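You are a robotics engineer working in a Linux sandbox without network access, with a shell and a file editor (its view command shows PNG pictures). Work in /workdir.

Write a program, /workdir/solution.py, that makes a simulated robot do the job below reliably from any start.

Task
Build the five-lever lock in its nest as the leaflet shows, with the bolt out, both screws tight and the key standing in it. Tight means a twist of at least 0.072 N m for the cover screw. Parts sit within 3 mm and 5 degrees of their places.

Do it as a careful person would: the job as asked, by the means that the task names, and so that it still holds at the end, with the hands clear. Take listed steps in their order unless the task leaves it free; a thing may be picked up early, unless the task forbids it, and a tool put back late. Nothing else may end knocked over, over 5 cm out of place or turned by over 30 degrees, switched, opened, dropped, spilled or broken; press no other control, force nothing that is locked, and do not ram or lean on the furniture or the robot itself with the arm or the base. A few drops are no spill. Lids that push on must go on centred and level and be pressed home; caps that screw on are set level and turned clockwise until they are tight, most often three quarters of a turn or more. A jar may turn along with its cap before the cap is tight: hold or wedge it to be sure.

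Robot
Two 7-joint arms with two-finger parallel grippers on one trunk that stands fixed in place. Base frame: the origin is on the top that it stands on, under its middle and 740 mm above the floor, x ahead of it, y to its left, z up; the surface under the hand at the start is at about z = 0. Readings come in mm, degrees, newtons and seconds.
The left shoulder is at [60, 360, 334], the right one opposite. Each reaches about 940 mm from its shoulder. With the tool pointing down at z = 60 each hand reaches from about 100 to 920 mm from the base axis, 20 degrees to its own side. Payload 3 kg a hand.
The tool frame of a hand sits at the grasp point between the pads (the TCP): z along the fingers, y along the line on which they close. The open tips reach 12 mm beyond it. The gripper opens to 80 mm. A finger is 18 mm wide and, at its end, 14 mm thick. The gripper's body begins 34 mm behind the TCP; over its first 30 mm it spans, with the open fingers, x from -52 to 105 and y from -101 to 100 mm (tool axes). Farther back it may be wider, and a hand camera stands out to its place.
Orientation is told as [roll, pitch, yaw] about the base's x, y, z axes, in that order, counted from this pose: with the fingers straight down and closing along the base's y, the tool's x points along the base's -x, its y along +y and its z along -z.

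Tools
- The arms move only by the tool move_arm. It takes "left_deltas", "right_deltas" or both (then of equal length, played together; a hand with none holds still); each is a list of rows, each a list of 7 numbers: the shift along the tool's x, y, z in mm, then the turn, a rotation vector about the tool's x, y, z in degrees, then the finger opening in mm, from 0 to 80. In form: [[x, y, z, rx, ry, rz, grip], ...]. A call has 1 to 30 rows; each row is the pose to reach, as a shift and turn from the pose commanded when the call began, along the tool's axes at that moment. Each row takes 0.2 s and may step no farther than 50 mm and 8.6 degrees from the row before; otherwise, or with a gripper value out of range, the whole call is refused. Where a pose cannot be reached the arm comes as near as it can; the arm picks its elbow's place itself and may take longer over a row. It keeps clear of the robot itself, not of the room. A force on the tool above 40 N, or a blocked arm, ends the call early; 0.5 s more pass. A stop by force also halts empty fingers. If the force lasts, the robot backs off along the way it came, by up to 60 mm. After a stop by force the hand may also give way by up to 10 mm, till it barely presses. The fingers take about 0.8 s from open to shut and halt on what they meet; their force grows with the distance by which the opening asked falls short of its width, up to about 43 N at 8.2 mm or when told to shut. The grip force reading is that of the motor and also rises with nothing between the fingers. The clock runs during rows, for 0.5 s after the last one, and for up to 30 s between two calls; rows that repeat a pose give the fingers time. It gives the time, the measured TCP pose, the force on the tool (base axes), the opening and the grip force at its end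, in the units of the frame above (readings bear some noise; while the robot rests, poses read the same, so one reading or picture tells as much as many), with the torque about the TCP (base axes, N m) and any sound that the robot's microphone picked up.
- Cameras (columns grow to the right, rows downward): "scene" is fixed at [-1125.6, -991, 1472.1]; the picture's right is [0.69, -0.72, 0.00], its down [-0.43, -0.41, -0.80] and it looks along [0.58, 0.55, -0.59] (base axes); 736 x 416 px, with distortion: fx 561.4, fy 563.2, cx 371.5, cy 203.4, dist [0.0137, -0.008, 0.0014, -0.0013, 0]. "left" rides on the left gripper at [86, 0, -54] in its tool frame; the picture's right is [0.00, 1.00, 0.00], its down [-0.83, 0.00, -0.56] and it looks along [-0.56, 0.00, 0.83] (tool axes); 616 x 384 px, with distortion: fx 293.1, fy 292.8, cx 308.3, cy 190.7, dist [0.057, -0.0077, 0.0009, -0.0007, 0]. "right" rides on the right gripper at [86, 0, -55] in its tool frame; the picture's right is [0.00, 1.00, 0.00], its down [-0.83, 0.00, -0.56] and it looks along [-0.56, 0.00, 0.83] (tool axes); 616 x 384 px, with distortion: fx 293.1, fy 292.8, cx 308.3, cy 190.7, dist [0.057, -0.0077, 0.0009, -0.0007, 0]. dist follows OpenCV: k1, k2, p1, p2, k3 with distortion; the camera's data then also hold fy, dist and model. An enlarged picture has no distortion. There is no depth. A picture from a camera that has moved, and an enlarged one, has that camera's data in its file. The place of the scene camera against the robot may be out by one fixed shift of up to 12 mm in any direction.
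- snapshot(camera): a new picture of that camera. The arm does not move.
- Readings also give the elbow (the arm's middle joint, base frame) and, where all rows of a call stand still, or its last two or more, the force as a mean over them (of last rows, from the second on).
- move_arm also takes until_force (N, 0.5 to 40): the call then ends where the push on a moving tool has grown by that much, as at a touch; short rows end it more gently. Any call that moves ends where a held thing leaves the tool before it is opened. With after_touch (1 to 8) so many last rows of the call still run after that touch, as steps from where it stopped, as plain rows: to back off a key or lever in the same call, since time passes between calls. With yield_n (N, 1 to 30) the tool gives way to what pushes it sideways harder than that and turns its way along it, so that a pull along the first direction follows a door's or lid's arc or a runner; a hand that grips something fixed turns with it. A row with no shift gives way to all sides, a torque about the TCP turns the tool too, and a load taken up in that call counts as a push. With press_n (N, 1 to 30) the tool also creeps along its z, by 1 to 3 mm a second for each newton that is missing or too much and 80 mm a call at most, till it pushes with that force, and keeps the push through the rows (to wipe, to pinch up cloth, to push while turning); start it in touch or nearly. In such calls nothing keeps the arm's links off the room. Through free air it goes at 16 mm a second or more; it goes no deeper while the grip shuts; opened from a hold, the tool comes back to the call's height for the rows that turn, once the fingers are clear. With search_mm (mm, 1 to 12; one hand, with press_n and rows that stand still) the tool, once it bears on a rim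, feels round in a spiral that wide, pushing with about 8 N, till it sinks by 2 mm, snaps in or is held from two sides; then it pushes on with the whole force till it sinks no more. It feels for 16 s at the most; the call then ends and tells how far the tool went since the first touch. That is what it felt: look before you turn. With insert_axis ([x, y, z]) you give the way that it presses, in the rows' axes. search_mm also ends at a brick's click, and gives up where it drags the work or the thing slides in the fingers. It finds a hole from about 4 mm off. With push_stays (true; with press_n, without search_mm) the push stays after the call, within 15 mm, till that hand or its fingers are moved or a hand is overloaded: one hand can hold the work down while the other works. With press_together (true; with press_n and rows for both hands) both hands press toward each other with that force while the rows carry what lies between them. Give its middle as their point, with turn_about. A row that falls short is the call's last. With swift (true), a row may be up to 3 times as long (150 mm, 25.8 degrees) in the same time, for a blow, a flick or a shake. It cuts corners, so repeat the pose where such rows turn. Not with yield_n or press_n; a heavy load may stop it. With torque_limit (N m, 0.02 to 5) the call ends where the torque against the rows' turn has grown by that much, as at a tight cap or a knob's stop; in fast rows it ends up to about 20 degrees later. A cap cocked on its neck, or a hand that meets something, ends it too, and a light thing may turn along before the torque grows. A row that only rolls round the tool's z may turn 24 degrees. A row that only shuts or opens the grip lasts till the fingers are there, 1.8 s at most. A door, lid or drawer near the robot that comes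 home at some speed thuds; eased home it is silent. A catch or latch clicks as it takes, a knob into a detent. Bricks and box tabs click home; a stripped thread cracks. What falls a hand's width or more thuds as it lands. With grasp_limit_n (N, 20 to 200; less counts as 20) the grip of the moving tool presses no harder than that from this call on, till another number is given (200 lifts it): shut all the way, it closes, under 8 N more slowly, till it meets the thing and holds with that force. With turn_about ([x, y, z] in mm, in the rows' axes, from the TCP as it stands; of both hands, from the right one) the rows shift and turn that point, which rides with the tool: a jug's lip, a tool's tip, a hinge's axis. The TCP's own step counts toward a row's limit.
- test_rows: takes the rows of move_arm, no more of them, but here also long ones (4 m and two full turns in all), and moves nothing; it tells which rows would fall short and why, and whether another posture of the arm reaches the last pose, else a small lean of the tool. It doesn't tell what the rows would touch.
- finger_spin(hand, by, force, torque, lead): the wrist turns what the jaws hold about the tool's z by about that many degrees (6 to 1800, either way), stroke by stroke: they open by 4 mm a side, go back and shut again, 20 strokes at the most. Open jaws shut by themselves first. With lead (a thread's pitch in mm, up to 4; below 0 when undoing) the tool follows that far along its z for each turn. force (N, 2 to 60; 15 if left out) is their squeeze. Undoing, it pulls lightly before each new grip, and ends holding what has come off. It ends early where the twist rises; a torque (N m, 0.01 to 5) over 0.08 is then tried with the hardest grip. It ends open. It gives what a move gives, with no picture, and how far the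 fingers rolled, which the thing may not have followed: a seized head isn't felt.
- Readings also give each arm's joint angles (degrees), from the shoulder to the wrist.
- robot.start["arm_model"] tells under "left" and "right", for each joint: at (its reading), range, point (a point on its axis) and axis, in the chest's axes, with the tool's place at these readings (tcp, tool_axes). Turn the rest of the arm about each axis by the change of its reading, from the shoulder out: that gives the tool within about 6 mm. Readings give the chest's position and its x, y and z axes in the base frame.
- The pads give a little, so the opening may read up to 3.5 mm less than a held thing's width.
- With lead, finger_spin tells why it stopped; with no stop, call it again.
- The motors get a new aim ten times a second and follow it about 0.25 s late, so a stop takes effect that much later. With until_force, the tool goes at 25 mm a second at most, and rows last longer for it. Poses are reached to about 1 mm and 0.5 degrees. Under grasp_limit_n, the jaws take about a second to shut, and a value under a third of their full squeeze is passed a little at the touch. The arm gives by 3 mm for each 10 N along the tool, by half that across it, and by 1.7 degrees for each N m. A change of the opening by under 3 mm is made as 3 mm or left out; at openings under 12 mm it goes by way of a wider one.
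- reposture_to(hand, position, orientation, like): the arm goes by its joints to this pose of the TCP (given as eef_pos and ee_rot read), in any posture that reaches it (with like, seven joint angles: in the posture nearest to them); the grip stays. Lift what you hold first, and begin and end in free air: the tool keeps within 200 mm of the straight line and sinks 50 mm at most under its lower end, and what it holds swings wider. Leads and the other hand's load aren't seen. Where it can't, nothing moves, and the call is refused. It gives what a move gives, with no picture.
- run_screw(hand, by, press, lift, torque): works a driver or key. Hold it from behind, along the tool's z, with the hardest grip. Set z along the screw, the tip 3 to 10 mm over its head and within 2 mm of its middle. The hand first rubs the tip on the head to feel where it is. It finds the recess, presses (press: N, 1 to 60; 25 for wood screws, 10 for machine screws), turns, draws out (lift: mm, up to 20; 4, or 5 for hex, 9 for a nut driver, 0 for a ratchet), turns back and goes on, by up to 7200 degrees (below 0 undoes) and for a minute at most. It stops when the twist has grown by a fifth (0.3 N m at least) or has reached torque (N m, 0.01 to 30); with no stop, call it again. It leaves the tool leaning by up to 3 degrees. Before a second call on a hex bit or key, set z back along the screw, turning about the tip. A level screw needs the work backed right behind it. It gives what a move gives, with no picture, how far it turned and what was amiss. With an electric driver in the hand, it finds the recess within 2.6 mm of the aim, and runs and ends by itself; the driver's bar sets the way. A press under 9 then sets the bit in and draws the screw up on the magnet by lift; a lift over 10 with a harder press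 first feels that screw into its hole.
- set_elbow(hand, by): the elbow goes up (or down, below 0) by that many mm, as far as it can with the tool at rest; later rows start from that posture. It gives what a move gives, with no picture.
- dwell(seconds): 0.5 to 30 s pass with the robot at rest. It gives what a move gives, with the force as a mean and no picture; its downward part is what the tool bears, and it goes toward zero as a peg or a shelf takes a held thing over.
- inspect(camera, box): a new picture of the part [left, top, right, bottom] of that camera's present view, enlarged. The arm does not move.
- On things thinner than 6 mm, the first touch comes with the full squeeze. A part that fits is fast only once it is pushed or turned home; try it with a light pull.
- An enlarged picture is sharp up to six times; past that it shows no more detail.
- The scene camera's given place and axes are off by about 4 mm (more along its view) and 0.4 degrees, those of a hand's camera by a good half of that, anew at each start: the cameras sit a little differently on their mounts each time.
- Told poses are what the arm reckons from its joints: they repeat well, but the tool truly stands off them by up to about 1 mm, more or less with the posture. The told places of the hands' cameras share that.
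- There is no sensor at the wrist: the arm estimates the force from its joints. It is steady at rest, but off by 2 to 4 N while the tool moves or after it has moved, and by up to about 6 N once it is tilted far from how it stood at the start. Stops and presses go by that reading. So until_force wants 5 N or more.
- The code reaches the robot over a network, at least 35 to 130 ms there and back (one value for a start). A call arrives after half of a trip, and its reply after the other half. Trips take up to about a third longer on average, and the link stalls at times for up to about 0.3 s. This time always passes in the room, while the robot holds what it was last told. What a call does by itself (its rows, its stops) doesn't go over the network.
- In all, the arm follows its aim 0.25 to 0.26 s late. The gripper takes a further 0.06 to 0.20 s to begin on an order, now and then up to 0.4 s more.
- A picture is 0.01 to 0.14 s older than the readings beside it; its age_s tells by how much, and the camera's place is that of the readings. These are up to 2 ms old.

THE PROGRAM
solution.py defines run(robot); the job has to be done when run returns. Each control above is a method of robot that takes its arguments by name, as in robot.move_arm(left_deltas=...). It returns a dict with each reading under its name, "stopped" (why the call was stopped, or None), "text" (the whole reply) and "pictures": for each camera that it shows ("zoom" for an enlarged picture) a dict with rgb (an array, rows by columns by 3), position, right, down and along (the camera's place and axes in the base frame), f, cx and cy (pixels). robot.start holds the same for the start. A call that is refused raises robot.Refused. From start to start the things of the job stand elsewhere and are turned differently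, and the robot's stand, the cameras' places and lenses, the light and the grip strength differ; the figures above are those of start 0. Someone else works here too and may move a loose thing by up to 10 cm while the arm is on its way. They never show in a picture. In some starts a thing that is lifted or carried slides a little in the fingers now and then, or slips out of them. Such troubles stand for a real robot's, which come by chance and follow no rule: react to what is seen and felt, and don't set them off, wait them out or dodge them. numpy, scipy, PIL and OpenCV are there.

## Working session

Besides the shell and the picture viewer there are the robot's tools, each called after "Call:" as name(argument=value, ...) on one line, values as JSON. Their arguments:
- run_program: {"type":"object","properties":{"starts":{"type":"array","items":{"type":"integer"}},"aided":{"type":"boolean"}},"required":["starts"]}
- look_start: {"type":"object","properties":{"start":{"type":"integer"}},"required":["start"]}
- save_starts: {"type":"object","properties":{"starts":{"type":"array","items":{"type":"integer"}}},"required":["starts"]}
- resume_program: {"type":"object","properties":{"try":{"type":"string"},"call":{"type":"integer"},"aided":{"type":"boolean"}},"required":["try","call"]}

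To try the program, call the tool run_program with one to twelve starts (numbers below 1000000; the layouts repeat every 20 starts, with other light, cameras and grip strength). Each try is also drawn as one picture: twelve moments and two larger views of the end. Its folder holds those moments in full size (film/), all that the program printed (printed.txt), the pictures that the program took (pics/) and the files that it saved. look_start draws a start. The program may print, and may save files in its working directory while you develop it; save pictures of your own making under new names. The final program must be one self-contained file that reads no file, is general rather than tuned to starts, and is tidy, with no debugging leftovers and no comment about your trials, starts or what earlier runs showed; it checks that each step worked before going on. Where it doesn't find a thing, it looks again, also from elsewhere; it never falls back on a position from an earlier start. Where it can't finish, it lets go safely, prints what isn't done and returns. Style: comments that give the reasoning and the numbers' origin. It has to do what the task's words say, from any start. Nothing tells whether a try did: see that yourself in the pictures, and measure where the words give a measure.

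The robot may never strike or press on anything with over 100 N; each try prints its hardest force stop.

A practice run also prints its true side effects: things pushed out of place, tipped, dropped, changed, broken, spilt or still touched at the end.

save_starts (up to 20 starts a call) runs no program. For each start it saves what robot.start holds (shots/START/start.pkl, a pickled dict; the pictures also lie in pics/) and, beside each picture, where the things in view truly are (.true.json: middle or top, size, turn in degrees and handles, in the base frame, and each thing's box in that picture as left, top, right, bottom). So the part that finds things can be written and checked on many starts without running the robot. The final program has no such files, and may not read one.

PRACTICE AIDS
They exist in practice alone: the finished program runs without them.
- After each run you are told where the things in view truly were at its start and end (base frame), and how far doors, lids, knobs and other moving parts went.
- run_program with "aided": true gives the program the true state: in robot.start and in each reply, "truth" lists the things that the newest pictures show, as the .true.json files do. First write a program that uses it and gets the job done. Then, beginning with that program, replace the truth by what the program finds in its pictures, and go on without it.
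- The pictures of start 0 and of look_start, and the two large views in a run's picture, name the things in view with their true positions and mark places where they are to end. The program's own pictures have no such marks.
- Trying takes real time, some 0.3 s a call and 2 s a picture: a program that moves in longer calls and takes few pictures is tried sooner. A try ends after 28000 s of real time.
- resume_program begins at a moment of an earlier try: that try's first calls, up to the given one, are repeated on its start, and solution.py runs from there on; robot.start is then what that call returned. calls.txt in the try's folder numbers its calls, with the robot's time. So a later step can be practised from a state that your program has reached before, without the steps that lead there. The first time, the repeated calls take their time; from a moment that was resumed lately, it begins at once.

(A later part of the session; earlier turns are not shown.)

Call:
run_program(starts=[120,121,126,129,130,124])

```text
start 120: the program ran to its end; ended at 189 s after 83 calls; force stops 12, the hardest at 40 N; side effects: none; picture: runs/047_start120/film.png
truly, at the start (base frame, mm): deadbolt middle [79.0, -112.0, 9.0], turned 110.0 degrees; red-dot lever middle [260.0, 298.0, 13.0], turned 2.0 degrees; green-dot lever middle [260.0, 467.0, 13.0], turned -3.0 degrees; white-dot lever middle [260.0, 241.0, 13.0], turned 1.0 degrees; blue-dot lever middle [260.0, 413.0, 13.0], turned -1.0 degrees; black-dot lever middle [260.0, 354.0, 13.0], turned 3.0 degrees; keyhole curtain middle [261.0, -14.0, 9.0], turned -76.0 degrees; lock cover middle [215.0, -94.0, 7.0], turned -11.0 degrees; lever key middle [216.0, -273.0, 41.0], turned -90.0 degrees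; leaflet middle [476.0, 389.0, 133.0], turned -94.0 degrees; yellow screwdriver middle [362.0, -107.0, 15.0], turned -83.0 degrees; stock carton middle [600.0, -340.0, 45.0], turned -95.0 degrees; lock case middle [253.0, 98.0, 20.0], turned -90.0 degrees
truly, at the end (base frame, mm): deadbolt middle [265.0, 113.0, 20.0], turned -90.0 degrees; red-dot lever middle [260.0, 298.0, 13.0], turned 2.0 degrees; green-dot lever middle [260.0, 467.0, 13.0], turned -3.0 degrees; white-dot lever middle [260.0, 241.0, 13.0], turned 1.0 degrees; blue-dot lever middle [260.0, 413.0, 13.0], turned -1.0 degrees; black-dot lever middle [260.0, 354.0, 13.0], turned 3.0 degrees; keyhole curtain middle [261.0, -14.0, 9.0], turned -76.0 degrees; lock cover middle [215.0, -94.0, 7.0], turned -11.0 degrees; stock carton middle [600.0, -340.0, 45.0], turned -95.0 degrees; leaflet middle [476.0, 389.0, 133.0], turned -94.0 degrees
truly, parts that move: white box left front ear turns from 90 (shut) to 0 (open) degrees: -0 at the start, -0 to -0 on the way, -0 at the end; white box inner wall turns from 90 (shut) to 0 (open) degrees: -0 at the start, -0 to -0 on the way, -0 at the end; white box front wall turns from 90 (shut) to 0 (open) degrees: -0 at the start, -0 to -0 on the way, -0 at the end; white box wall top turns from 90 (shut) to 0 (open) degrees: -0 at the start, -0 to -0 on the way, -0 at the end; white box left side turns from 90 (shut) to 0 (open) degrees: -0 at the start, -0 to -0 on the way, -0 at the end
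the right arm was stopped on its way
the right arm was stopped on its way
the right arm was stopped on its way
the right arm was stopped on its way
the right arm was stopped on its way
the right arm was stopped on its way
the right arm was stopped on its way
the right arm was stopped on its way
the right arm was stopped on its way
the right arm was stopped on its way
the right arm was stopped on its way
the right arm was stopped on its way
the red lever could not be put in
not done: red lever, green lever, white lever, blue lever, black lever, curtain, cover, screw 1, screw 2, key

start 121: the program ran to its end; ended at 2425 s after 1868 calls; force stops 0; side effects: none; picture: runs/047_start121/film.png
truly, at the start (base frame, mm): deadbolt middle [372.0, -292.0, 9.0], turned -58.0 degrees; red-dot lever middle [310.0, 298.0, 13.0], turned 2.0 degrees; green-dot lever middle [310.0, 467.0, 13.0], turned -3.0 degrees; white-dot lever middle [310.0, 241.0, 13.0], turned 1.0 degrees; blue-dot lever middle [310.0, 413.0, 13.0], turned -1.0 degrees; black-dot lever middle [310.0, 354.0, 13.0], turned 3.0 degrees; keyhole curtain middle [164.0, 197.0, 9.0], turned 74.0 degrees; lock cover middle [57.0, -175.0, 7.0], turned 55.0 degrees; lever key middle [266.0, -273.0, 41.0], turned -90.0 degrees; cover screw middle [235.0, -58.0, 3.0], turned -148.0 degrees; cover screw middle [377.0, -99.0, 4.0], turned -43.0 degrees; leaflet middle [552.0, 240.0, 133.0], turned -91.0 degrees; stock carton middle [650.0, -340.0, 45.0], turned -95.0 degrees; yellow screwdriver middle [446.0, -92.0, 15.0], turned -91.0 degrees
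truly, at the end (base frame, mm): deadbolt middle [315.0, 113.0, 20.0], turned -90.0 degrees; lock cover middle [303.0, 97.0, 37.0], turned -90.0 degrees; lever key middle [284.0, 96.0, 49.0], turned -90.0 degrees; lock case middle [303.0, 98.0, 20.0], turned -90.0 degrees; leaflet middle [552.0, 240.0, 133.0], turned -91.0 degrees; yellow screwdriver middle [446.0, -92.0, 15.0], turned -91.0 degrees; white box front wall middle [353.0, -825.0, 2.0], turned to -0.0 degrees (shut 90.0, open 0.0); white box wall top middle [353.0, -795.0, 2.0], turned to -0.0 degrees (shut 90.0, open 0.0); white box inner wall middle [353.0, -766.0, 2.0], turned to -0.0 degrees (shut 90.0, open 0.0); white box middle [353.0, -923.0, 2.0], turned -180.0 degrees; white box right front ear middle [240.0, -826.0, 2.0], turned to -0.0 degrees (shut 90.0, open 0.0); white box left front ear middle [466.0, -826.0, 2.0], turned to -0.0 degrees (shut 90.0, open 0.0); white box right side middle [240.0, -923.0, 2.0], turned to -0.0 degrees (shut 90.0, open 0.0)
truly, parts that move: white box front wall turns from 90 (shut) to 0 (open) degrees: -0 at the start, -0 to -0 on the way, -0 at the end; white box wall top turns from 90 (shut) to 0 (open) degrees: -0 at the start, -0 to -0 on the way, -0 at the end; white box inner wall turns from 90 (shut) to 0 (open) degrees: -0 at the start, -0 to -0 on the way, -0 at the end; white box right front ear turns from 90 (shut) to 0 (open) degrees: -0 at the start, -0 to -0 on the way, -0 at the end; white box left front ear turns from 90 (shut) to 0 (open) degrees: -0 at the start, -0 to -0 on the way, -0 at the end; white box right side turns from 90 (shut) to 0 (open) degrees: -0 at the start, -0 to -0 on the way, -0 at the end
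the screw 1 does not go into its place
the screw 1 does not go into its place
the screw 2 does not go into its place
the screw 2 does not go into its place
the screw 2 does not go into its place
the screw 2 does not go into its place

start 126: the program ran to its end; ended at 1779 s after 1291 calls; force stops 0; side effects: none; picture: runs/047_start126/film.png
truly, at the start (base frame, mm): deadbolt middle [421.0, 88.0, 9.0], turned -145.0 degrees; red-dot lever middle [310.0, 248.0, 13.0], turned 2.0 degrees; green-dot lever middle [310.0, 417.0, 13.0], turned -3.0 degrees; white-dot lever middle [310.0, 191.0, 13.0], turned 1.0 degrees; blue-dot lever middle [310.0, 363.0, 13.0], turned -1.0 degrees; black-dot lever middle [310.0, 304.0, 13.0], turned 3.0 degrees; keyhole curtain middle [148.0, -11.0, 9.0], turned 159.0 degrees; lock cover middle [289.0, -139.0, 7.0], turned -173.0 degrees; lever key middle [266.0, -323.0, 41.0], turned -90.0 degrees; cover screw middle [319.0, -108.0, 6.0], turned -167.0 degrees; cover screw middle [211.0, -201.0, 3.0], turned -49.0 degrees; leaflet middle [606.0, 210.0, 133.0], turned -85.0 degrees; yellow screwdriver middle [466.0, -147.0, 15.0], turned -93.0 degrees; stock carton middle [650.0, -390.0, 45.0], turned -95.0 degrees
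truly, at the end (base frame, mm): deadbolt middle [315.0, 63.0, 20.0], turned -90.0 degrees; lock cover middle [302.0, 48.0, 37.0], turned -90.0 degrees; lever key middle [284.0, 47.0, 49.0], turned -89.0 degrees; lock case middle [303.0, 48.0, 20.0], turned -90.0 degrees; yellow screwdriver middle [466.0, -147.0, 15.0], turned -93.0 degrees; leaflet middle [606.0, 210.0, 133.0], turned -85.0 degrees; white box inner wall middle [353.0, -816.0, 2.0], turned to -0.0 degrees (shut 90.0, open 0.0); white box wall top middle [353.0, -845.0, 2.0], turned to -0.0 degrees (shut 90.0, open 0.0); white box front wall middle [353.0, -875.0, 2.0], turned to -0.0 degrees (shut 90.0, open 0.0); white box right front ear middle [240.0, -876.0, 2.0], turned to -0.0 degrees (shut 90.0, open 0.0); white box left front ear middle [466.0, -876.0, 2.0], turned to -0.0 degrees (shut 90.0, open 0.0)
truly, parts that move: white box left front ear turns from 90 (shut) to 0 (open) degrees: -0 at the start, -0 to -0 on the way, -0 at the end; white box inner wall turns from 90 (shut) to 0 (open) degrees: -0 at the start, -0 to -0 on the way, -0 at the end; white box wall top turns from 90 (shut) to 0 (open) degrees: -0 at the start, -0 to -0 on the way, -0 at the end; white box front wall turns from 90 (shut) to 0 (open) degrees: -0 at the start, -0 to -0 on the way, -0 at the end; white box right front ear turns from 90 (shut) to 0 (open) degrees: -0 at the start, -0 to -0 on the way, -0 at the end
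the fingers met something above the curtain
the fingers met something above the curtain
the screw 2 does not go into its place
the fingers met something above the screw 2
the screw 2 does not go into its place
the screw 2 does not go into its place
the screw 2 does not go into its place

start 129: the program ran to its end; ended at 915 s after 603 calls; force stops 0; side effects: none; picture: runs/047_start129/film.png
truly, at the start (base frame, mm): deadbolt middle [59.0, -202.0, 9.0], turned -178.0 degrees; red-dot lever middle [310.0, 348.0, 13.0], turned 2.0 degrees; white-dot lever middle [310.0, 291.0, 13.0], turned 1.0 degrees; blue-dot lever middle [310.0, 463.0, 13.0], turned -1.0 degrees; black-dot lever middle [310.0, 404.0, 13.0], turned 3.0 degrees; keyhole curtain middle [415.0, 72.0, 9.0], turned -64.0 degrees; lock cover middle [130.0, 31.0, 7.0], turned 139.0 degrees; lever key middle [266.0, -223.0, 41.0], turned -90.0 degrees; leaflet middle [581.0, 359.0, 133.0], turned -90.0 degrees; stock carton middle [650.0, -290.0, 45.0], turned -95.0 degrees; yellow screwdriver middle [515.0, 3.0, 15.0], turned -77.0 degrees; lock case middle [303.0, 148.0, 20.0], turned -90.0 degrees
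truly, at the end (base frame, mm): deadbolt middle [315.0, 162.0, 20.0], turned -91.0 degrees; lock cover middle [303.0, 148.0, 37.0], turned -90.0 degrees; lever key middle [284.0, 147.0, 49.0], turned -90.0 degrees; lock case middle [303.0, 148.0, 20.0], turned -90.0 degrees; yellow screwdriver middle [515.0, 3.0, 15.0], turned -77.0 degrees; leaflet middle [581.0, 359.0, 133.0], turned -90.0 degrees; white box middle [353.0, -873.0, 2.0], turned -180.0 degrees; white box front wall middle [353.0, -775.0, 2.0], turned to -0.0 degrees (shut 90.0, open 0.0); white box wall top middle [353.0, -745.0, 2.0], turned to -0.0 degrees (shut 90.0, open 0.0); white box right side middle [240.0, -873.0, 2.0], turned to -0.0 degrees (shut 90.0, open 0.0); white box right front ear middle [240.0, -776.0, 2.0], turned to -0.0 degrees (shut 90.0, open 0.0); white box inner wall middle [353.0, -716.0, 2.0], turned to -0.0 degrees (shut 90.0, open 0.0); white box left side middle [466.0, -873.0, 2.0], turned to -0.0 degrees (shut 90.0, open 0.0); white box left front ear middle [466.0, -776.0, 2.0], turned to -0.0 degrees (shut 90.0, open 0.0)
truly, parts that move: white box front wall turns from 90 (shut) to 0 (open) degrees: -0 at the start, -0 to -0 on the way, -0 at the end; white box wall top turns from 90 (shut) to 0 (open) degrees: -0 at the start, -0 to -0 on the way, -0 at the end; white box inner wall turns from 90 (shut) to 0 (open) degrees: -0 at the start, -0 to -0 on the way, -0 at the end; white box right side turns from 90 (shut) to 0 (open) degrees: -0 at the start, -0 to -0 on the way, -0 at the end; white box right front ear turns from 90 (shut) to 0 (open) degrees: -0 at the start, -0 to -0 on the way, -0 at the end; white box left side turns from 90 (shut) to 0 (open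) degrees: -0 at the start, -0 to -0 on the way, -0 at the end; white box left front ear turns from 90 (shut) to 0 (open) degrees: -0 at the start, -0 to -0 on the way, -0 at the end
the blue lever slipped out of the fingers
the fingers did not shut on the blue lever
the cover is not where it was

start 130: the program ran to its end; ended at 734 s after 456 calls; force stops 0; side effects: none; picture: runs/047_start130/film.png
truly, at the start (base frame, mm): deadbolt middle [75.0, -178.0, 9.0], turned 107.0 degrees; red-dot lever middle [310.0, 198.0, 13.0], turned 2.0 degrees; green-dot lever middle [310.0, 367.0, 13.0], turned -3.0 degrees; white-dot lever middle [314.0, 140.0, 13.0], turned 4.0 degrees; blue-dot lever middle [310.0, 313.0, 13.0], turned -1.0 degrees; black-dot lever middle [316.0, 254.0, 13.0], turned 2.0 degrees; keyhole curtain middle [164.0, 49.0, 9.0], turned -102.0 degrees; lock cover middle [346.0, -204.0, 7.0], turned -86.0 degrees; lever key middle [266.0, -373.0, 41.0], turned -90.0 degrees; leaflet middle [533.0, 289.0, 133.0], turned -85.0 degrees; stock carton middle [650.0, -440.0, 45.0], turned -95.0 degrees; yellow screwdriver middle [470.0, -127.0, 15.0], turned -114.0 degrees; lock case middle [303.0, -2.0, 20.0], turned -90.0 degrees
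truly, at the end (base frame, mm): deadbolt middle [315.0, 13.0, 20.0], turned -90.0 degrees; lock cover middle [303.0, -2.0, 37.0], turned -91.0 degrees; lock case middle [303.0, -2.0, 20.0], turned -90.0 degrees; yellow screwdriver middle [470.0, -127.0, 15.0], turned -114.0 degrees; leaflet middle [533.0, 289.0, 133.0], turned -85.0 degrees; white box inner wall middle [353.0, -866.0, 2.0], turned to -0.0 degrees (shut 90.0, open 0.0); white box wall top middle [353.0, -895.0, 2.0], turned to -0.0 degrees (shut 90.0, open 0.0); brass padlock middle [303.0, -718.0, 9.0], turned -82.0 degrees; white box front wall middle [353.0, -925.0, 2.0], turned to -0.0 degrees (shut 90.0, open 0.0); key packet middle [413.0, -725.0, 9.0], turned -96.0 degrees; steel stool middle [200.0, 50.0, -415.0], turned 110.0 degrees
truly, parts that move: white box inner wall turns from 90 (shut) to 0 (open) degrees: -0 at the start, -0 to -0 on the way, -0 at the end; white box wall top turns from 90 (shut) to 0 (open) degrees: -0 at the start, -0 to -0 on the way, -0 at the end; white box front wall turns from 90 (shut) to 0 (open) degrees: -0 at the start, -0 to -0 on the way, -0 at the end
the screw 2 is not where it was

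start 124: the program ran to its end; ended at 919 s after 580 calls; force stops 0; side effects: pressed on wallx+ with the arm or base; picture: runs/047_start124/film.png
truly, at the start (base frame, mm): deadbolt middle [143.0, -145.0, 9.0], turned 130.0 degrees; red-dot lever middle [310.0, 248.0, 13.0], turned 2.0 degrees; green-dot lever middle [310.0, 417.0, 13.0], turned -3.0 degrees; white-dot lever middle [307.0, 188.0, 13.0], turned -8.0 degrees; blue-dot lever middle [310.0, 363.0, 13.0], turned -1.0 degrees; black-dot lever middle [310.0, 304.0, 13.0], turned 3.0 degrees; keyhole curtain middle [242.0, -149.0, 9.0], turned 49.0 degrees; lock cover middle [415.0, -338.0, 7.0], turned 59.0 degrees; lever key middle [266.0, -323.0, 41.0], turned -90.0 degrees; leaflet middle [607.0, 198.0, 133.0], turned -85.0 degrees; yellow screwdriver middle [448.0, -125.0, 15.0], turned -89.0 degrees; stock carton middle [650.0, -390.0, 45.0], turned -95.0 degrees; lock case middle [303.0, 48.0, 20.0], turned -90.0 degrees
truly, at the end (base frame, mm): deadbolt middle [315.0, 63.0, 20.0], turned -90.0 degrees; lock cover middle [303.0, 48.0, 37.0], turned -90.0 degrees; lever key middle [220.0, 47.0, 7.0], turned 0.0 degrees; cover screw middle [334.0, 1.0, 28.0], turned -62.0 degrees; leaflet middle [607.0, 198.0, 133.0], turned -85.0 degrees; white box inner wall middle [353.0, -816.0, 2.0], turned to -0.0 degrees (shut 90.0, open 0.0); white box wall top middle [353.0, -845.0, 2.0], turned to -0.0 degrees (shut 90.0, open 0.0); white box front wall middle [353.0, -875.0, 2.0], turned to -0.0 degrees (shut 90.0, open 0.0); white box right front ear middle [240.0, -876.0, 2.0], turned to -0.0 degrees (shut 90.0, open 0.0)
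truly, parts that move: white box left front ear turns from 90 (shut) to 0 (open) degrees: -0 at the start, -0 to -0 on the way, -0 at the end; white box front wall turns from 90 (shut) to 0 (open) degrees: -0 at the start, -0 to -0 on the way, -0 at the end; white box inner wall turns from 90 (shut) to 0 (open) degrees: -0 at the start, -0 to -0 on the way, -0 at the end; white box wall top turns from 90 (shut) to 0 (open) degrees: -0 at the start, -0 to -0 on the way, -0 at the end; white box right front ear turns from 90 (shut) to 0 (open) degrees: -0 at the start, -0 to -0 on the way, -0 at the end
the red lever slipped out of the fingers
the right arm was stopped on its way
the right arm was stopped on its way
the right arm was stopped on its way
the right arm was stopped on its way
the right arm was stopped on its way
the right arm was stopped on its way
the right arm was stopped on its way
the left arm was stopped
the key does not look seated
the left arm was stopped on its way
the left arm was stopped on its way
the left arm was stopped on its way
the left arm was stopped on its way
the left arm was stopped on its way
the left arm was stopped on its way
the left arm was stopped on its way
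the left arm was stopped on its way
the left arm was stopped on its way
the left arm was stopped on its way
the key could not be put in
not done: key
```

```bash
cd /workdir; cat dev/l.sh; grep -n "=====" runs/047_start120/log.txt; tail -n 60 runs/047_start120/log.txt | cut -c1-330 | head -45
```

```text
#!/bin/bash
# l.sh run from to [width]
awk -v a=${2:-0} -v b=${3:-1e9} '$1>=a && $1<=b' /workdir/runs/$1/log.txt | grep -v -E "settle|cpu |  stroke" | sed -e 's/  */ /g; s/\[ /[/g; s/ \]/]/g' -e "s/'head pan, tilt: \[[-0-9., ]*\]',\?//; s/ \[\]$//" -e 's/stopped in row \([0-9]*\) ([a-z]* hand): the force on the tool changed.*/TOUCH row \1/; s/; another posture of the arm reaches the last pose/;AP/; s/ (1 is at the shoulder)//; s/[a-z]* hand would fall short://; s/the arm would meet/meets/; s/ and [0-9.]* degrees//; s/; no clear posture.*//; s/ score [0-9.]*$//; s/ slid q.*//' | cut -c1-${4:-190}
28:  12.4 ===== bolt t 12.4
48:  96.8 ===== red lever t 96.8
  12.4 cpu 28
  12.4   plan bolt left hold (-39.35, 0, 12) pitch 20 yaw -160 -> 0 lean 20 cost 1.1 room 5.4 8.0 
  50.2    test left left hand would fall short: row 7, 8, 9, 10, 11, 12, 13, 14, 15, 16 (row 7: the arm would meet the other arm; short by 19.0 mm and 6.0 degrees; another posture of the arm reaches the last pose)
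  50.2    test left left hand would fall short: row 7, 8, 9, 10, 11, 12 (row 7: the arm would meet the other arm; short by 19.0 mm and 6.0 degrees; another posture of the arm reaches the last pose)
  50.2   plan bolt left hold (-39.35, 0, 12) pitch 30 yaw -160 -> 0 lean 30 cost 1.7 room 5.4 8.0 
  50.2    test left left hand would fall short: row 6, 7, 8, 9, 10, 11, 12, 13, 14, 15, 16 (row 6: the arm would meet the other arm; short by 22.0 mm and 7.0 degrees; another posture of the arm reaches the last pose)
  50.2    test left left hand would fall short: row 6, 7, 8, 9, 10, 11 (row 6: the arm would meet the other arm; short by 22.0 mm and 7.0 degrees; no clear posture reaches the last pose from here; it does with the tool turned by [-12.0, 7.0, -5.0] de
  50.2   plan bolt left hold (-39.35, 0, 12) pitch 10 yaw -160 -> 0 lean 10 cost 2.4 room 2.9 8.0 
  58.7    limber left 0.5 [  5. -12.  23. 119.  19. 102.  26.] [ 27. -11.   3. 119.  17. 101.  28.] 
  65.3    010_bolt q 0.91 [  77.7  -110.88   -0.48   -0.71   -0.57  110.22] score 0.57
  66.7    011_bolt_stereo q 0.84 [  78.39 -110.94    0.15   -0.6    -0.08  110.31] flat
  73.1   grip short -0.5 off [-0.48 -0.38  0.31] left [  90.7 -147.8   19.9] miss [-0.53  0.2  -0.09] F [-0.4, 0.9, -0.4] gap 35.9 29.2 q [ 66  32  20 128 -43  30 -38] []
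  86.9    013_case q 0.87 [252.96  97.98   0.58   0.02   0.07 -89.97] change [ 0.84 -0.13  0.26 -0.15 -0.03 -0.04]
  86.9    014_bolt_held q 0.88 [265.37 114.01  38.33   0.49  -0.65 -89.97] change [ 0.36  0.33  0.08  0.13 -0.57 -0.06] slid q 0.89 [ 0.36  0.22  0.85  0.51 -0.68 -0.05]
  93.8    ! left [266.5 151.9  31.2] miss [0.18 0.04 1.16] F [-0.7, -0.1, 1.9] gap 35.9 28.8 q [ 38  11  10 166  29  11  19] ["stopped in row 15 (left hand): the force on the tool changed by as much as was asked; the commanded pose now lies on the row's line, as far along as the tool go"]
  93.8   seat off [ 0.18  0.04 -0.12]
  96.8    015_bolt q 0.92 [265.32 112.83  11.28   0.3    0.09 -90.01] score 0.59
  96.8   placed bolt off [ 0.04  0.37 -0.32  0.16  0.19 -0.05]
  96.8 >> the bolt is in
  96.8 ===== red lever t 96.8
  96.8 cpu 40
  96.8   plan red lever right hold (-47, 0, 1) pitch 10 yaw -178 -> 92 lean 10 cost 3.9 room 4.8 1.0 
 105.0    limber left 0.5 [ 39.   1.   7. 169.  22.  19.  25.] [ 39.   1.   7. 169.  22.  19.  25.] REFUSED
 118.3    ! right [ 627.1 -480.1  350.2] miss [ -21.14 -159.45   28.2 ] F [-0.8, 0.3, -0.6] gap 37.6 0.0 q [  8   6 -21 108   0  68 -41] ['stopped in row 17 (right hand): the force on the tool passed its limit at 40 N (the readings are from after the stop); the commanded pose is now the measured on']
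 118.3 >> the right arm was stopped on its way
 118.3   plan red lever right hold (-47, 0, 1) pitch 10 yaw -178 -> 92 lean 10 cost 4.3 room 4.8 1.0 
 123.7    ! right [ 628.6 -475.   349.9] miss [ 168.22 -589.48   89.12] F [-2.5, 1.0, -0.2] gap 37.6 0.0 q [  8   6 -20 108   1  68 -42] ['stopped in row 4 (right hand): the force on the tool passed its limit at 40 N (the readings are from after the stop); the commanded pose is now the measured one']
 123.7 >> the right arm was stopped on its way
 123.7   plan red lever right hold (-47, 0, 1) pitch 10 yaw -178 -> 92 lean 10 cost 5.0 room 4.8 1.0 
 129.4    ! right [ 629.3 -468.5  348.1] miss [ 190.66 -602.81   91.13] F [-4.6, 0.8, 1.8] gap 37.6 0.1 q [  9   6 -20 109   1  66 -42] ['stopped in row 4 (right hand): the force on the tool passed its limit at 40 N (the readings are from after the stop); the commanded pose is now the measured one']
 129.4 >> the right arm was stopped on its way
 129.4   plan red lever right hold (-47, 0, 1) pitch 10 yaw -178 -> 92 lean 10 cost 5.7 room 4.8 1.0 
 135.3    ! right [ 631.4 -449.   348. ] miss [ 194.23 -584.25   91.47] F [-6.1, 2.1, 0.2] gap 37.6 0.1 q [ 10   4 -19 112   0  63 -42] ['stopped in row 4 (right hand): the force on the tool passed its limit at 40 N (the readings are from after the stop); the commanded pose is now the measured one']
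 135.3 >> the right arm was stopped on its way
 135.3   plan red lever right hold (-47, 0, 1) pitch 10 yaw -178 -> 92 lean 10 cost 6.4 room 4.8 1.0 
 140.7    ! right [ 630.  -458.7  347.4] miss [ 197.22 -596.87   90.9 ] F [0.3, -0.9, 1.0] gap 37.6 0.0 q [  9   5 -19 111   1  65 -43] ['stopped in row 4 (right hand): the force on the tool passed its limit at 40 N (the readings are from after the stop); the commanded pose is now the measured one']
 140.7 >> the right arm was stopped on its way
 140.7   plan red lever right hold (-47, 0, 1) pitch 10 yaw -178 -> 92 lean 10 cost 7.1 room 4.8 1.0 
 146.7    ! right [ 630.8 -453.7  346.2] miss [ 195.88 -590.33   89.85] F [-0.2, -0.6, 0.1] gap 37.6 0.0 q [  9   4 -19 112   2  63 -44] ['stopped in row 4 (right hand): the force on the tool passed its limit at 40 N (the readings are from after the stop); the commanded pose is now the measured one']
 146.7 >> the right arm was stopped on its way
 146.7   plan red lever right hold (-47, 0, 1) pitch 20 yaw 2 -> -88 lean 20 cost 7.2 room 4.6 1.0 
 154.9    ! right [ 631.8 -450.3  346. ] miss [ 138.52 -585.97   94.98] F [-1.5, 0.1, -1.1] gap 37.6 0.2 q [  9   4 -19 112   2  62 -42] ['stopped in row 4 (right hand): the force on the tool passed its limit at 40 N (the readings are from after the stop); the commanded pose is now the measured one']
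 154.9 >> the right arm was stopped on its way
 154.9   plan red lever right hold (-47, 0, 1) pitch 10 yaw -178 -> 92 lean 10 cost 7.8 room 4.8 1.0 
 161.1    ! right [ 631.8 -443.6  345.1] miss [ 198.66 -581.7    89.1 ] F [-3.9, 1.1, -2.0] gap 37.6 0.1 q [  9   4 -18 112   2  62 -43] ['stopped in row 4 (right hand): the force on the tool passed its limit at 40 N (the readings are from after the stop); the commanded pose is now the measured one']
```

View /workdir/runs/047_start120/film.png

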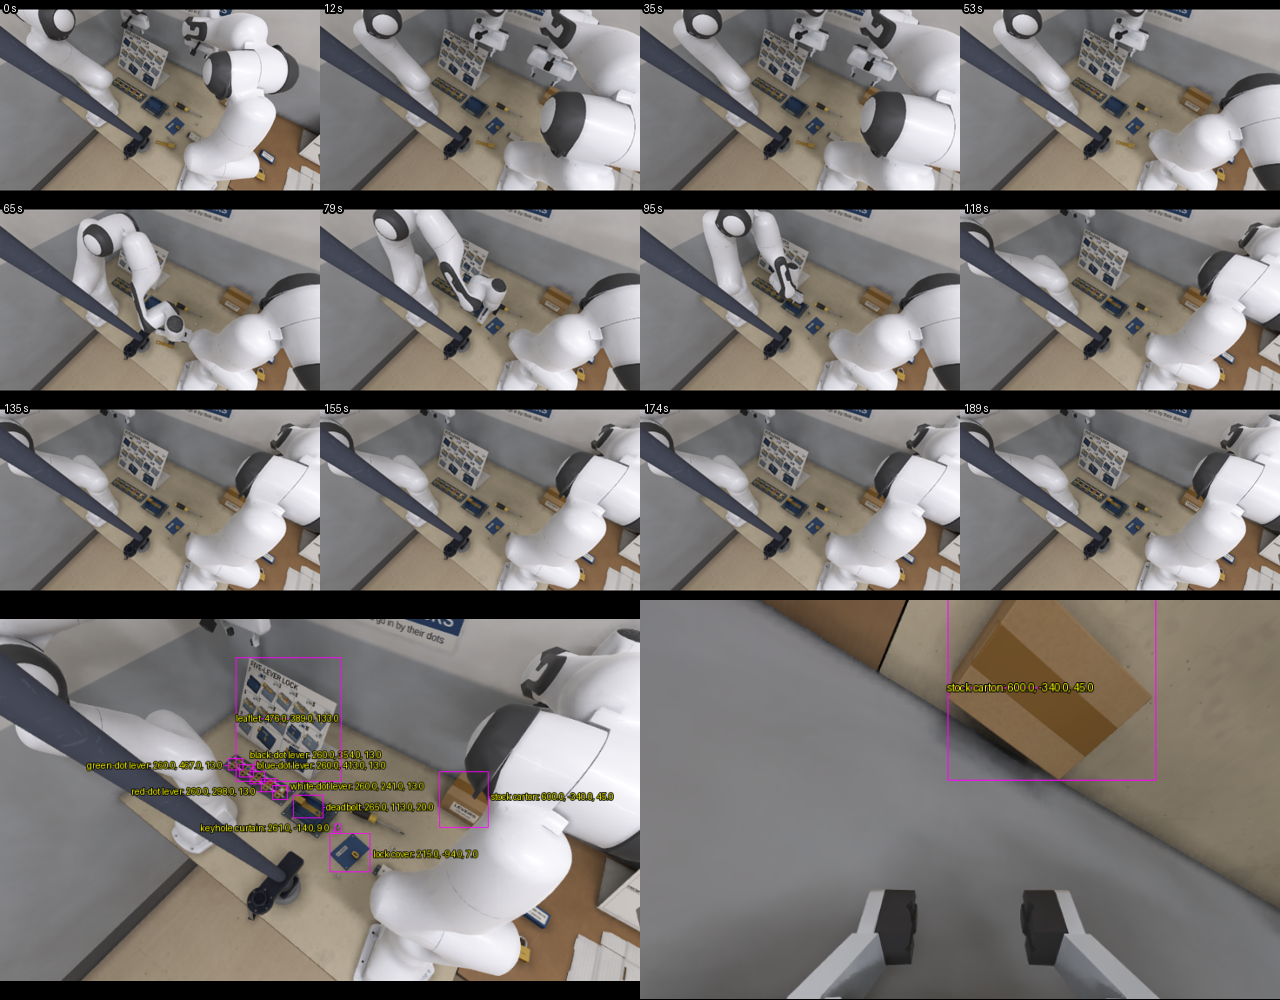

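```bash
cd /workdir && grep -n -E "CARTON|LEAFLET|MAST|ARM_FOOT" src/20_shapes.py | cut -c1-260; head -27 runs/047_start120/log.txt | cut -c1-150 | grep -E "leaflet|carton|nest"; dev/l.sh 047_start124 0 2000 230 | grep -E "=====|>>| ! " | grep -v "TOUCH" | head -60
```

```text
329:LEAFLET, CARTON = leaflet_shape(), carton_shape()
330:ARM_FOOT, MAST = post_shape((92, 30), (82, 140), (65, 400)), post_shape((46, 40), (22, 300))
  12.4   survey leaflet [480.   386.54  -0.14   0.26   0.41  -2.27] merit 1.23 q 0.65
  12.4   survey carton [ 599.18 -340.48   -0.26    0.28    0.03  -94.64] merit 1.57 q 0.95
  12.4   survey nest [255.36  98.58   0.01  -0.01  -0.   -89.86] merit 1.45 q 0.76
 9.6 ===== bolt t 9.6
 87.8 >> the bolt is in
 87.8 ===== red lever t 87.8
 104.3 ! right [285. 197.3 47.4] miss [11.22 129.16 -15.65] F [0.3, -0.2, 1.0] gap 0.0 22.5 q [55 36 14 113 -34 35 -66] ['stopped in row 7 (right hand): the held thing left the tool; the commanded pose is now the measured one']
 104.3 >> the red lever slipped out of the fingers
 124.4 ! right [621. -44.8 275.1] miss [-62.51 237.64 -38.63] F [-0.8, -0.9, 0.6] gap 79.9 0.1 q [35 28 -12 86 17 81 35] ['the right wrist leant on something, up to 47 N', 'stopped in row 15 (right hand): the arm was blocked; the 
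 124.4 >> the right arm was stopped on its way
 127.6 ! right [636.2 -85.9 281.7] miss [86.92 579.49 -100.64] F [-1.6, 1.6, -1.6] gap 79.9 0.1 q [33 27 -13 87 16 81 33] ['the right wrist leant on something, up to 21 N', 'stopped in row 5 (right hand): the arm was blocked; the 
 127.6 >> the right arm was stopped on its way
 130.4 ! right [636.6 -88.7 282.2] miss [127.87 622.54 -110.73] F [-0.7, 2.1, -0.7] gap 79.9 0.1 q [32 27 -13 87 16 81 32] ['the right wrist leant on something, up to 41 N', 'stopped in row 4 (right hand): the arm was blocked; the
 130.4 >> the right arm was stopped on its way
 133.7 ! right [624.8 -97.2 282.2] miss [116.6 614.38 -110.85] F [-0.2, -0.2, 1.2] gap 79.9 0.1 q [33 24 -13 92 15 79 32] ['the right wrist leant on something, up to 40 N', 'stopped in row 4 (right hand): the arm was blocked (hand
 133.7 >> the right arm was stopped on its way
 137.0 ! right [647.8 -177.9 295.4] miss [142.79 531.95 -97.65] F [-1.3, 1.4, 1.7] gap 79.9 0.2 q [28 22 -16 93 14 79 28] ['the right wrist leant on something, up to 46 N', 'stopped in row 6 (right hand): the arm was blocked (hand
 137.0 >> the right arm was stopped on its way
 140.1 ! right [647.5 -188.2 297.3] miss [217.05 587.54 -113.47] F [-0.5, -0.2, 2.0] gap 79.9 0.1 q [27 21 -16 94 14 79 28] ['the right wrist leant on something, up to 38 N', 'stopped in row 4 (right hand): the arm was blocked; th
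 140.1 >> the right arm was stopped on its way
 144.0 ! right [635.9 -212.1 300.2] miss [206.7 564.14 -110.84] F [2.7, -0.2, 0.5] gap 79.9 0.0 q [26 18 -16 98 13 78 26] ['the right wrist leant on something, up to 52 N', 'stopped in row 5 (right hand): the arm was blocked (hand
 144.0 >> the right arm was stopped on its way
 183.1 >> the red lever is in
 183.1 ===== green lever t 183.1
 213.5 >> the green lever is in
 213.5 ===== white lever t 213.5
 243.5 >> the white lever is in
 243.5 ===== blue lever t 243.5
 272.0 >> the blue lever is in
 272.0 ===== black lever t 272.0
 301.3 >> the black lever is in
 301.3 ===== curtain t 301.3
 331.5 >> the curtain is in
 331.5 ===== cover t 331.5
 337.1 ! left [385.6 323.2 396.8] miss [-0.81 -2.32 3.32] F [-0.5, -1.7, -1.6] gap 79.9 0.0 q [2 -40 5 145 0 79 -34]
 389.3 ! right [276.8 46. 47.4] miss [0.3 0.4 -3.3] F [1.9, -0.9, 2.1] gap 16.9 29.2 q [56 21 5 141 -76 23 -46] ['the right tool went since the first touch: [0.3, 0.4, -3.4]', 'stopped in row 3 (right hand): it sank and bears agai
 392.1 >> the cover is in
 392.1 ===== screw 1 t 392.1
 531.0 ! left [333.8 0.7 45.5] miss [-0.12 -0.69 -0.35] F [2.7, 1.5, -1.2] gap 7.9 21.7 q [37 21 13 145 -18 16 -117]
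 536.4 ! left [333.8 0.7 46.2] miss [-0.07 -0.42 0.35] F [3.4, 1.6, 1.0] gap 7.6 21.0 q [37 21 12 145 -18 16 -117]
 546.9 ! left [333.7 1.1 45.8] miss [0.03 0.17 -0.05] F [2.0, 1.8, -0.6] gap 7.6 23.3 q [36 21 14 145 -20 16 -116]
 566.4 >> the screw 1 is in
 566.4 ===== screw 2 t 566.4
 763.3 >> the screw 2 is in
 763.3 ===== key t 763.3
 772.8 ! right [340.8 -827.9 433.5] miss [0.8 2.1 3.5] F [0.1, -1.9, 0.3] gap 79.9 0.0 q [-13 -4 -44 107 -4 76 -1]
 782.7 ! left [285.3 -322.3 119.] miss [20.56 0.27 8.13] F [-0.7, 0.8, -0.8] gap 39.6 0.1 q [45 51 36 84 -36 56 1] ['stopped in row 2 (left hand): the arm was blocked (arm near the other arm); the commanded pose is now the measure
 782.7 >> the left arm was stopped
 824.6 ! left [284.1 49.3 102.2] miss [-0.4 1.3 -7.4] F [2.4, -0.6, 10.1] gap 24.5 29.1 q [-32 17 76 158 -42 22 -6] ['the left tool went since the first touch: [-0.4, 0.9, -6.9]']
 825.9 ! left [282.2 50.1 115.7] miss [-1.9 0.8 -2.33] F [-1.0, 1.3, -1.9] gap 24.5 28.8 q [-42 18 87 158 -40 25 -9]
 853.5 ! left [283.9 47.4 98.2] miss [-0.5 -0.7 -4.1] F [3.6, -0.9, 5.9] gap 24.1 28.3 q [-27 15 72 158 -40 20 -9] ['the left tool went since the first touch: [-0.9, -0.1, -3.9]']
 854.7 ! left [283.2 49.8 108.6] miss [-0.7 2.4 -1.72] F [0.2, 0.9, -1.8] gap 24.1 28.6 q [-36 15 82 158 -37 22 -12]
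 880.8 ! left [285.3 48.6 65.6] miss [1.1 1.4 -32.5] F [-1.2, 0.8, -0.8] gap 23.0 29.4 q [-6 18 50 154 -49 20 0] ['the left tool went since the first touch: [0.8, 1.3, -32.8]', 'stopped in row 3 (left hand): it sank and bears agai
 883.9 >> the key does not look seated
 888.7 ! left [369.2 187.5 270.3] miss [-0.8 -212.5 -209.7] F [-1.4, 1.0, -0.5] gap 79.9 0.0 q [-102 43 132 156 -36 62 5] ['the left forearm leant on something, up to 213 N', 'stopped in row 10 (left hand): the arm was blocked (fo
 888.7 >> the left arm was stopped on its way
 891.5 ! left [372.8 198. 282.9] miss [2.8 -202. -197.1] F [-0.8, 0.3, 0.7] gap 79.9 0.1 q [-107 43 136 156 -34 63 4] ['the left forearm leant on something, up to 80 N', 'stopped in row 4 (left hand): the arm was blocked (forearm 
 891.5 >> the left arm was stopped on its way
 894.1 ! left [375.5 211.7 295.8] miss [5.5 -188.3 -184.2] F [-1.1, 0.8, -0.3] gap 79.9 0.0 q [-109 45 137 155 -34 66 6] ['the left forearm leant on something, up to 89 N', 'stopped in row 4 (left hand): the arm was blocked (forea
 894.1 >> the left arm was stopped on its way
 896.7 ! left [375.2 212.5 296.6] miss [5.2 -187.5 -183.4] F [-1.1, 0.6, -0.1] gap 79.9 0.0 q [-112 44 139 155 -32 65 4] ['the left forearm leant on something, up to 41 N', 'stopped in row 4 (left hand): the arm was blocked (forea
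 896.7 >> the left arm was stopped on its way
 900.2 ! left [378.5 226.9 311.5] miss [8.5 -173.1 -168.5] F [0.3, 0.8, -0.6] gap 79.9 0.1 q [-117 44 143 154 -29 67 4] ['the left forearm leant on something, up to 63 N', 'stopped in row 4 (left hand): the arm was blocked (forear
```

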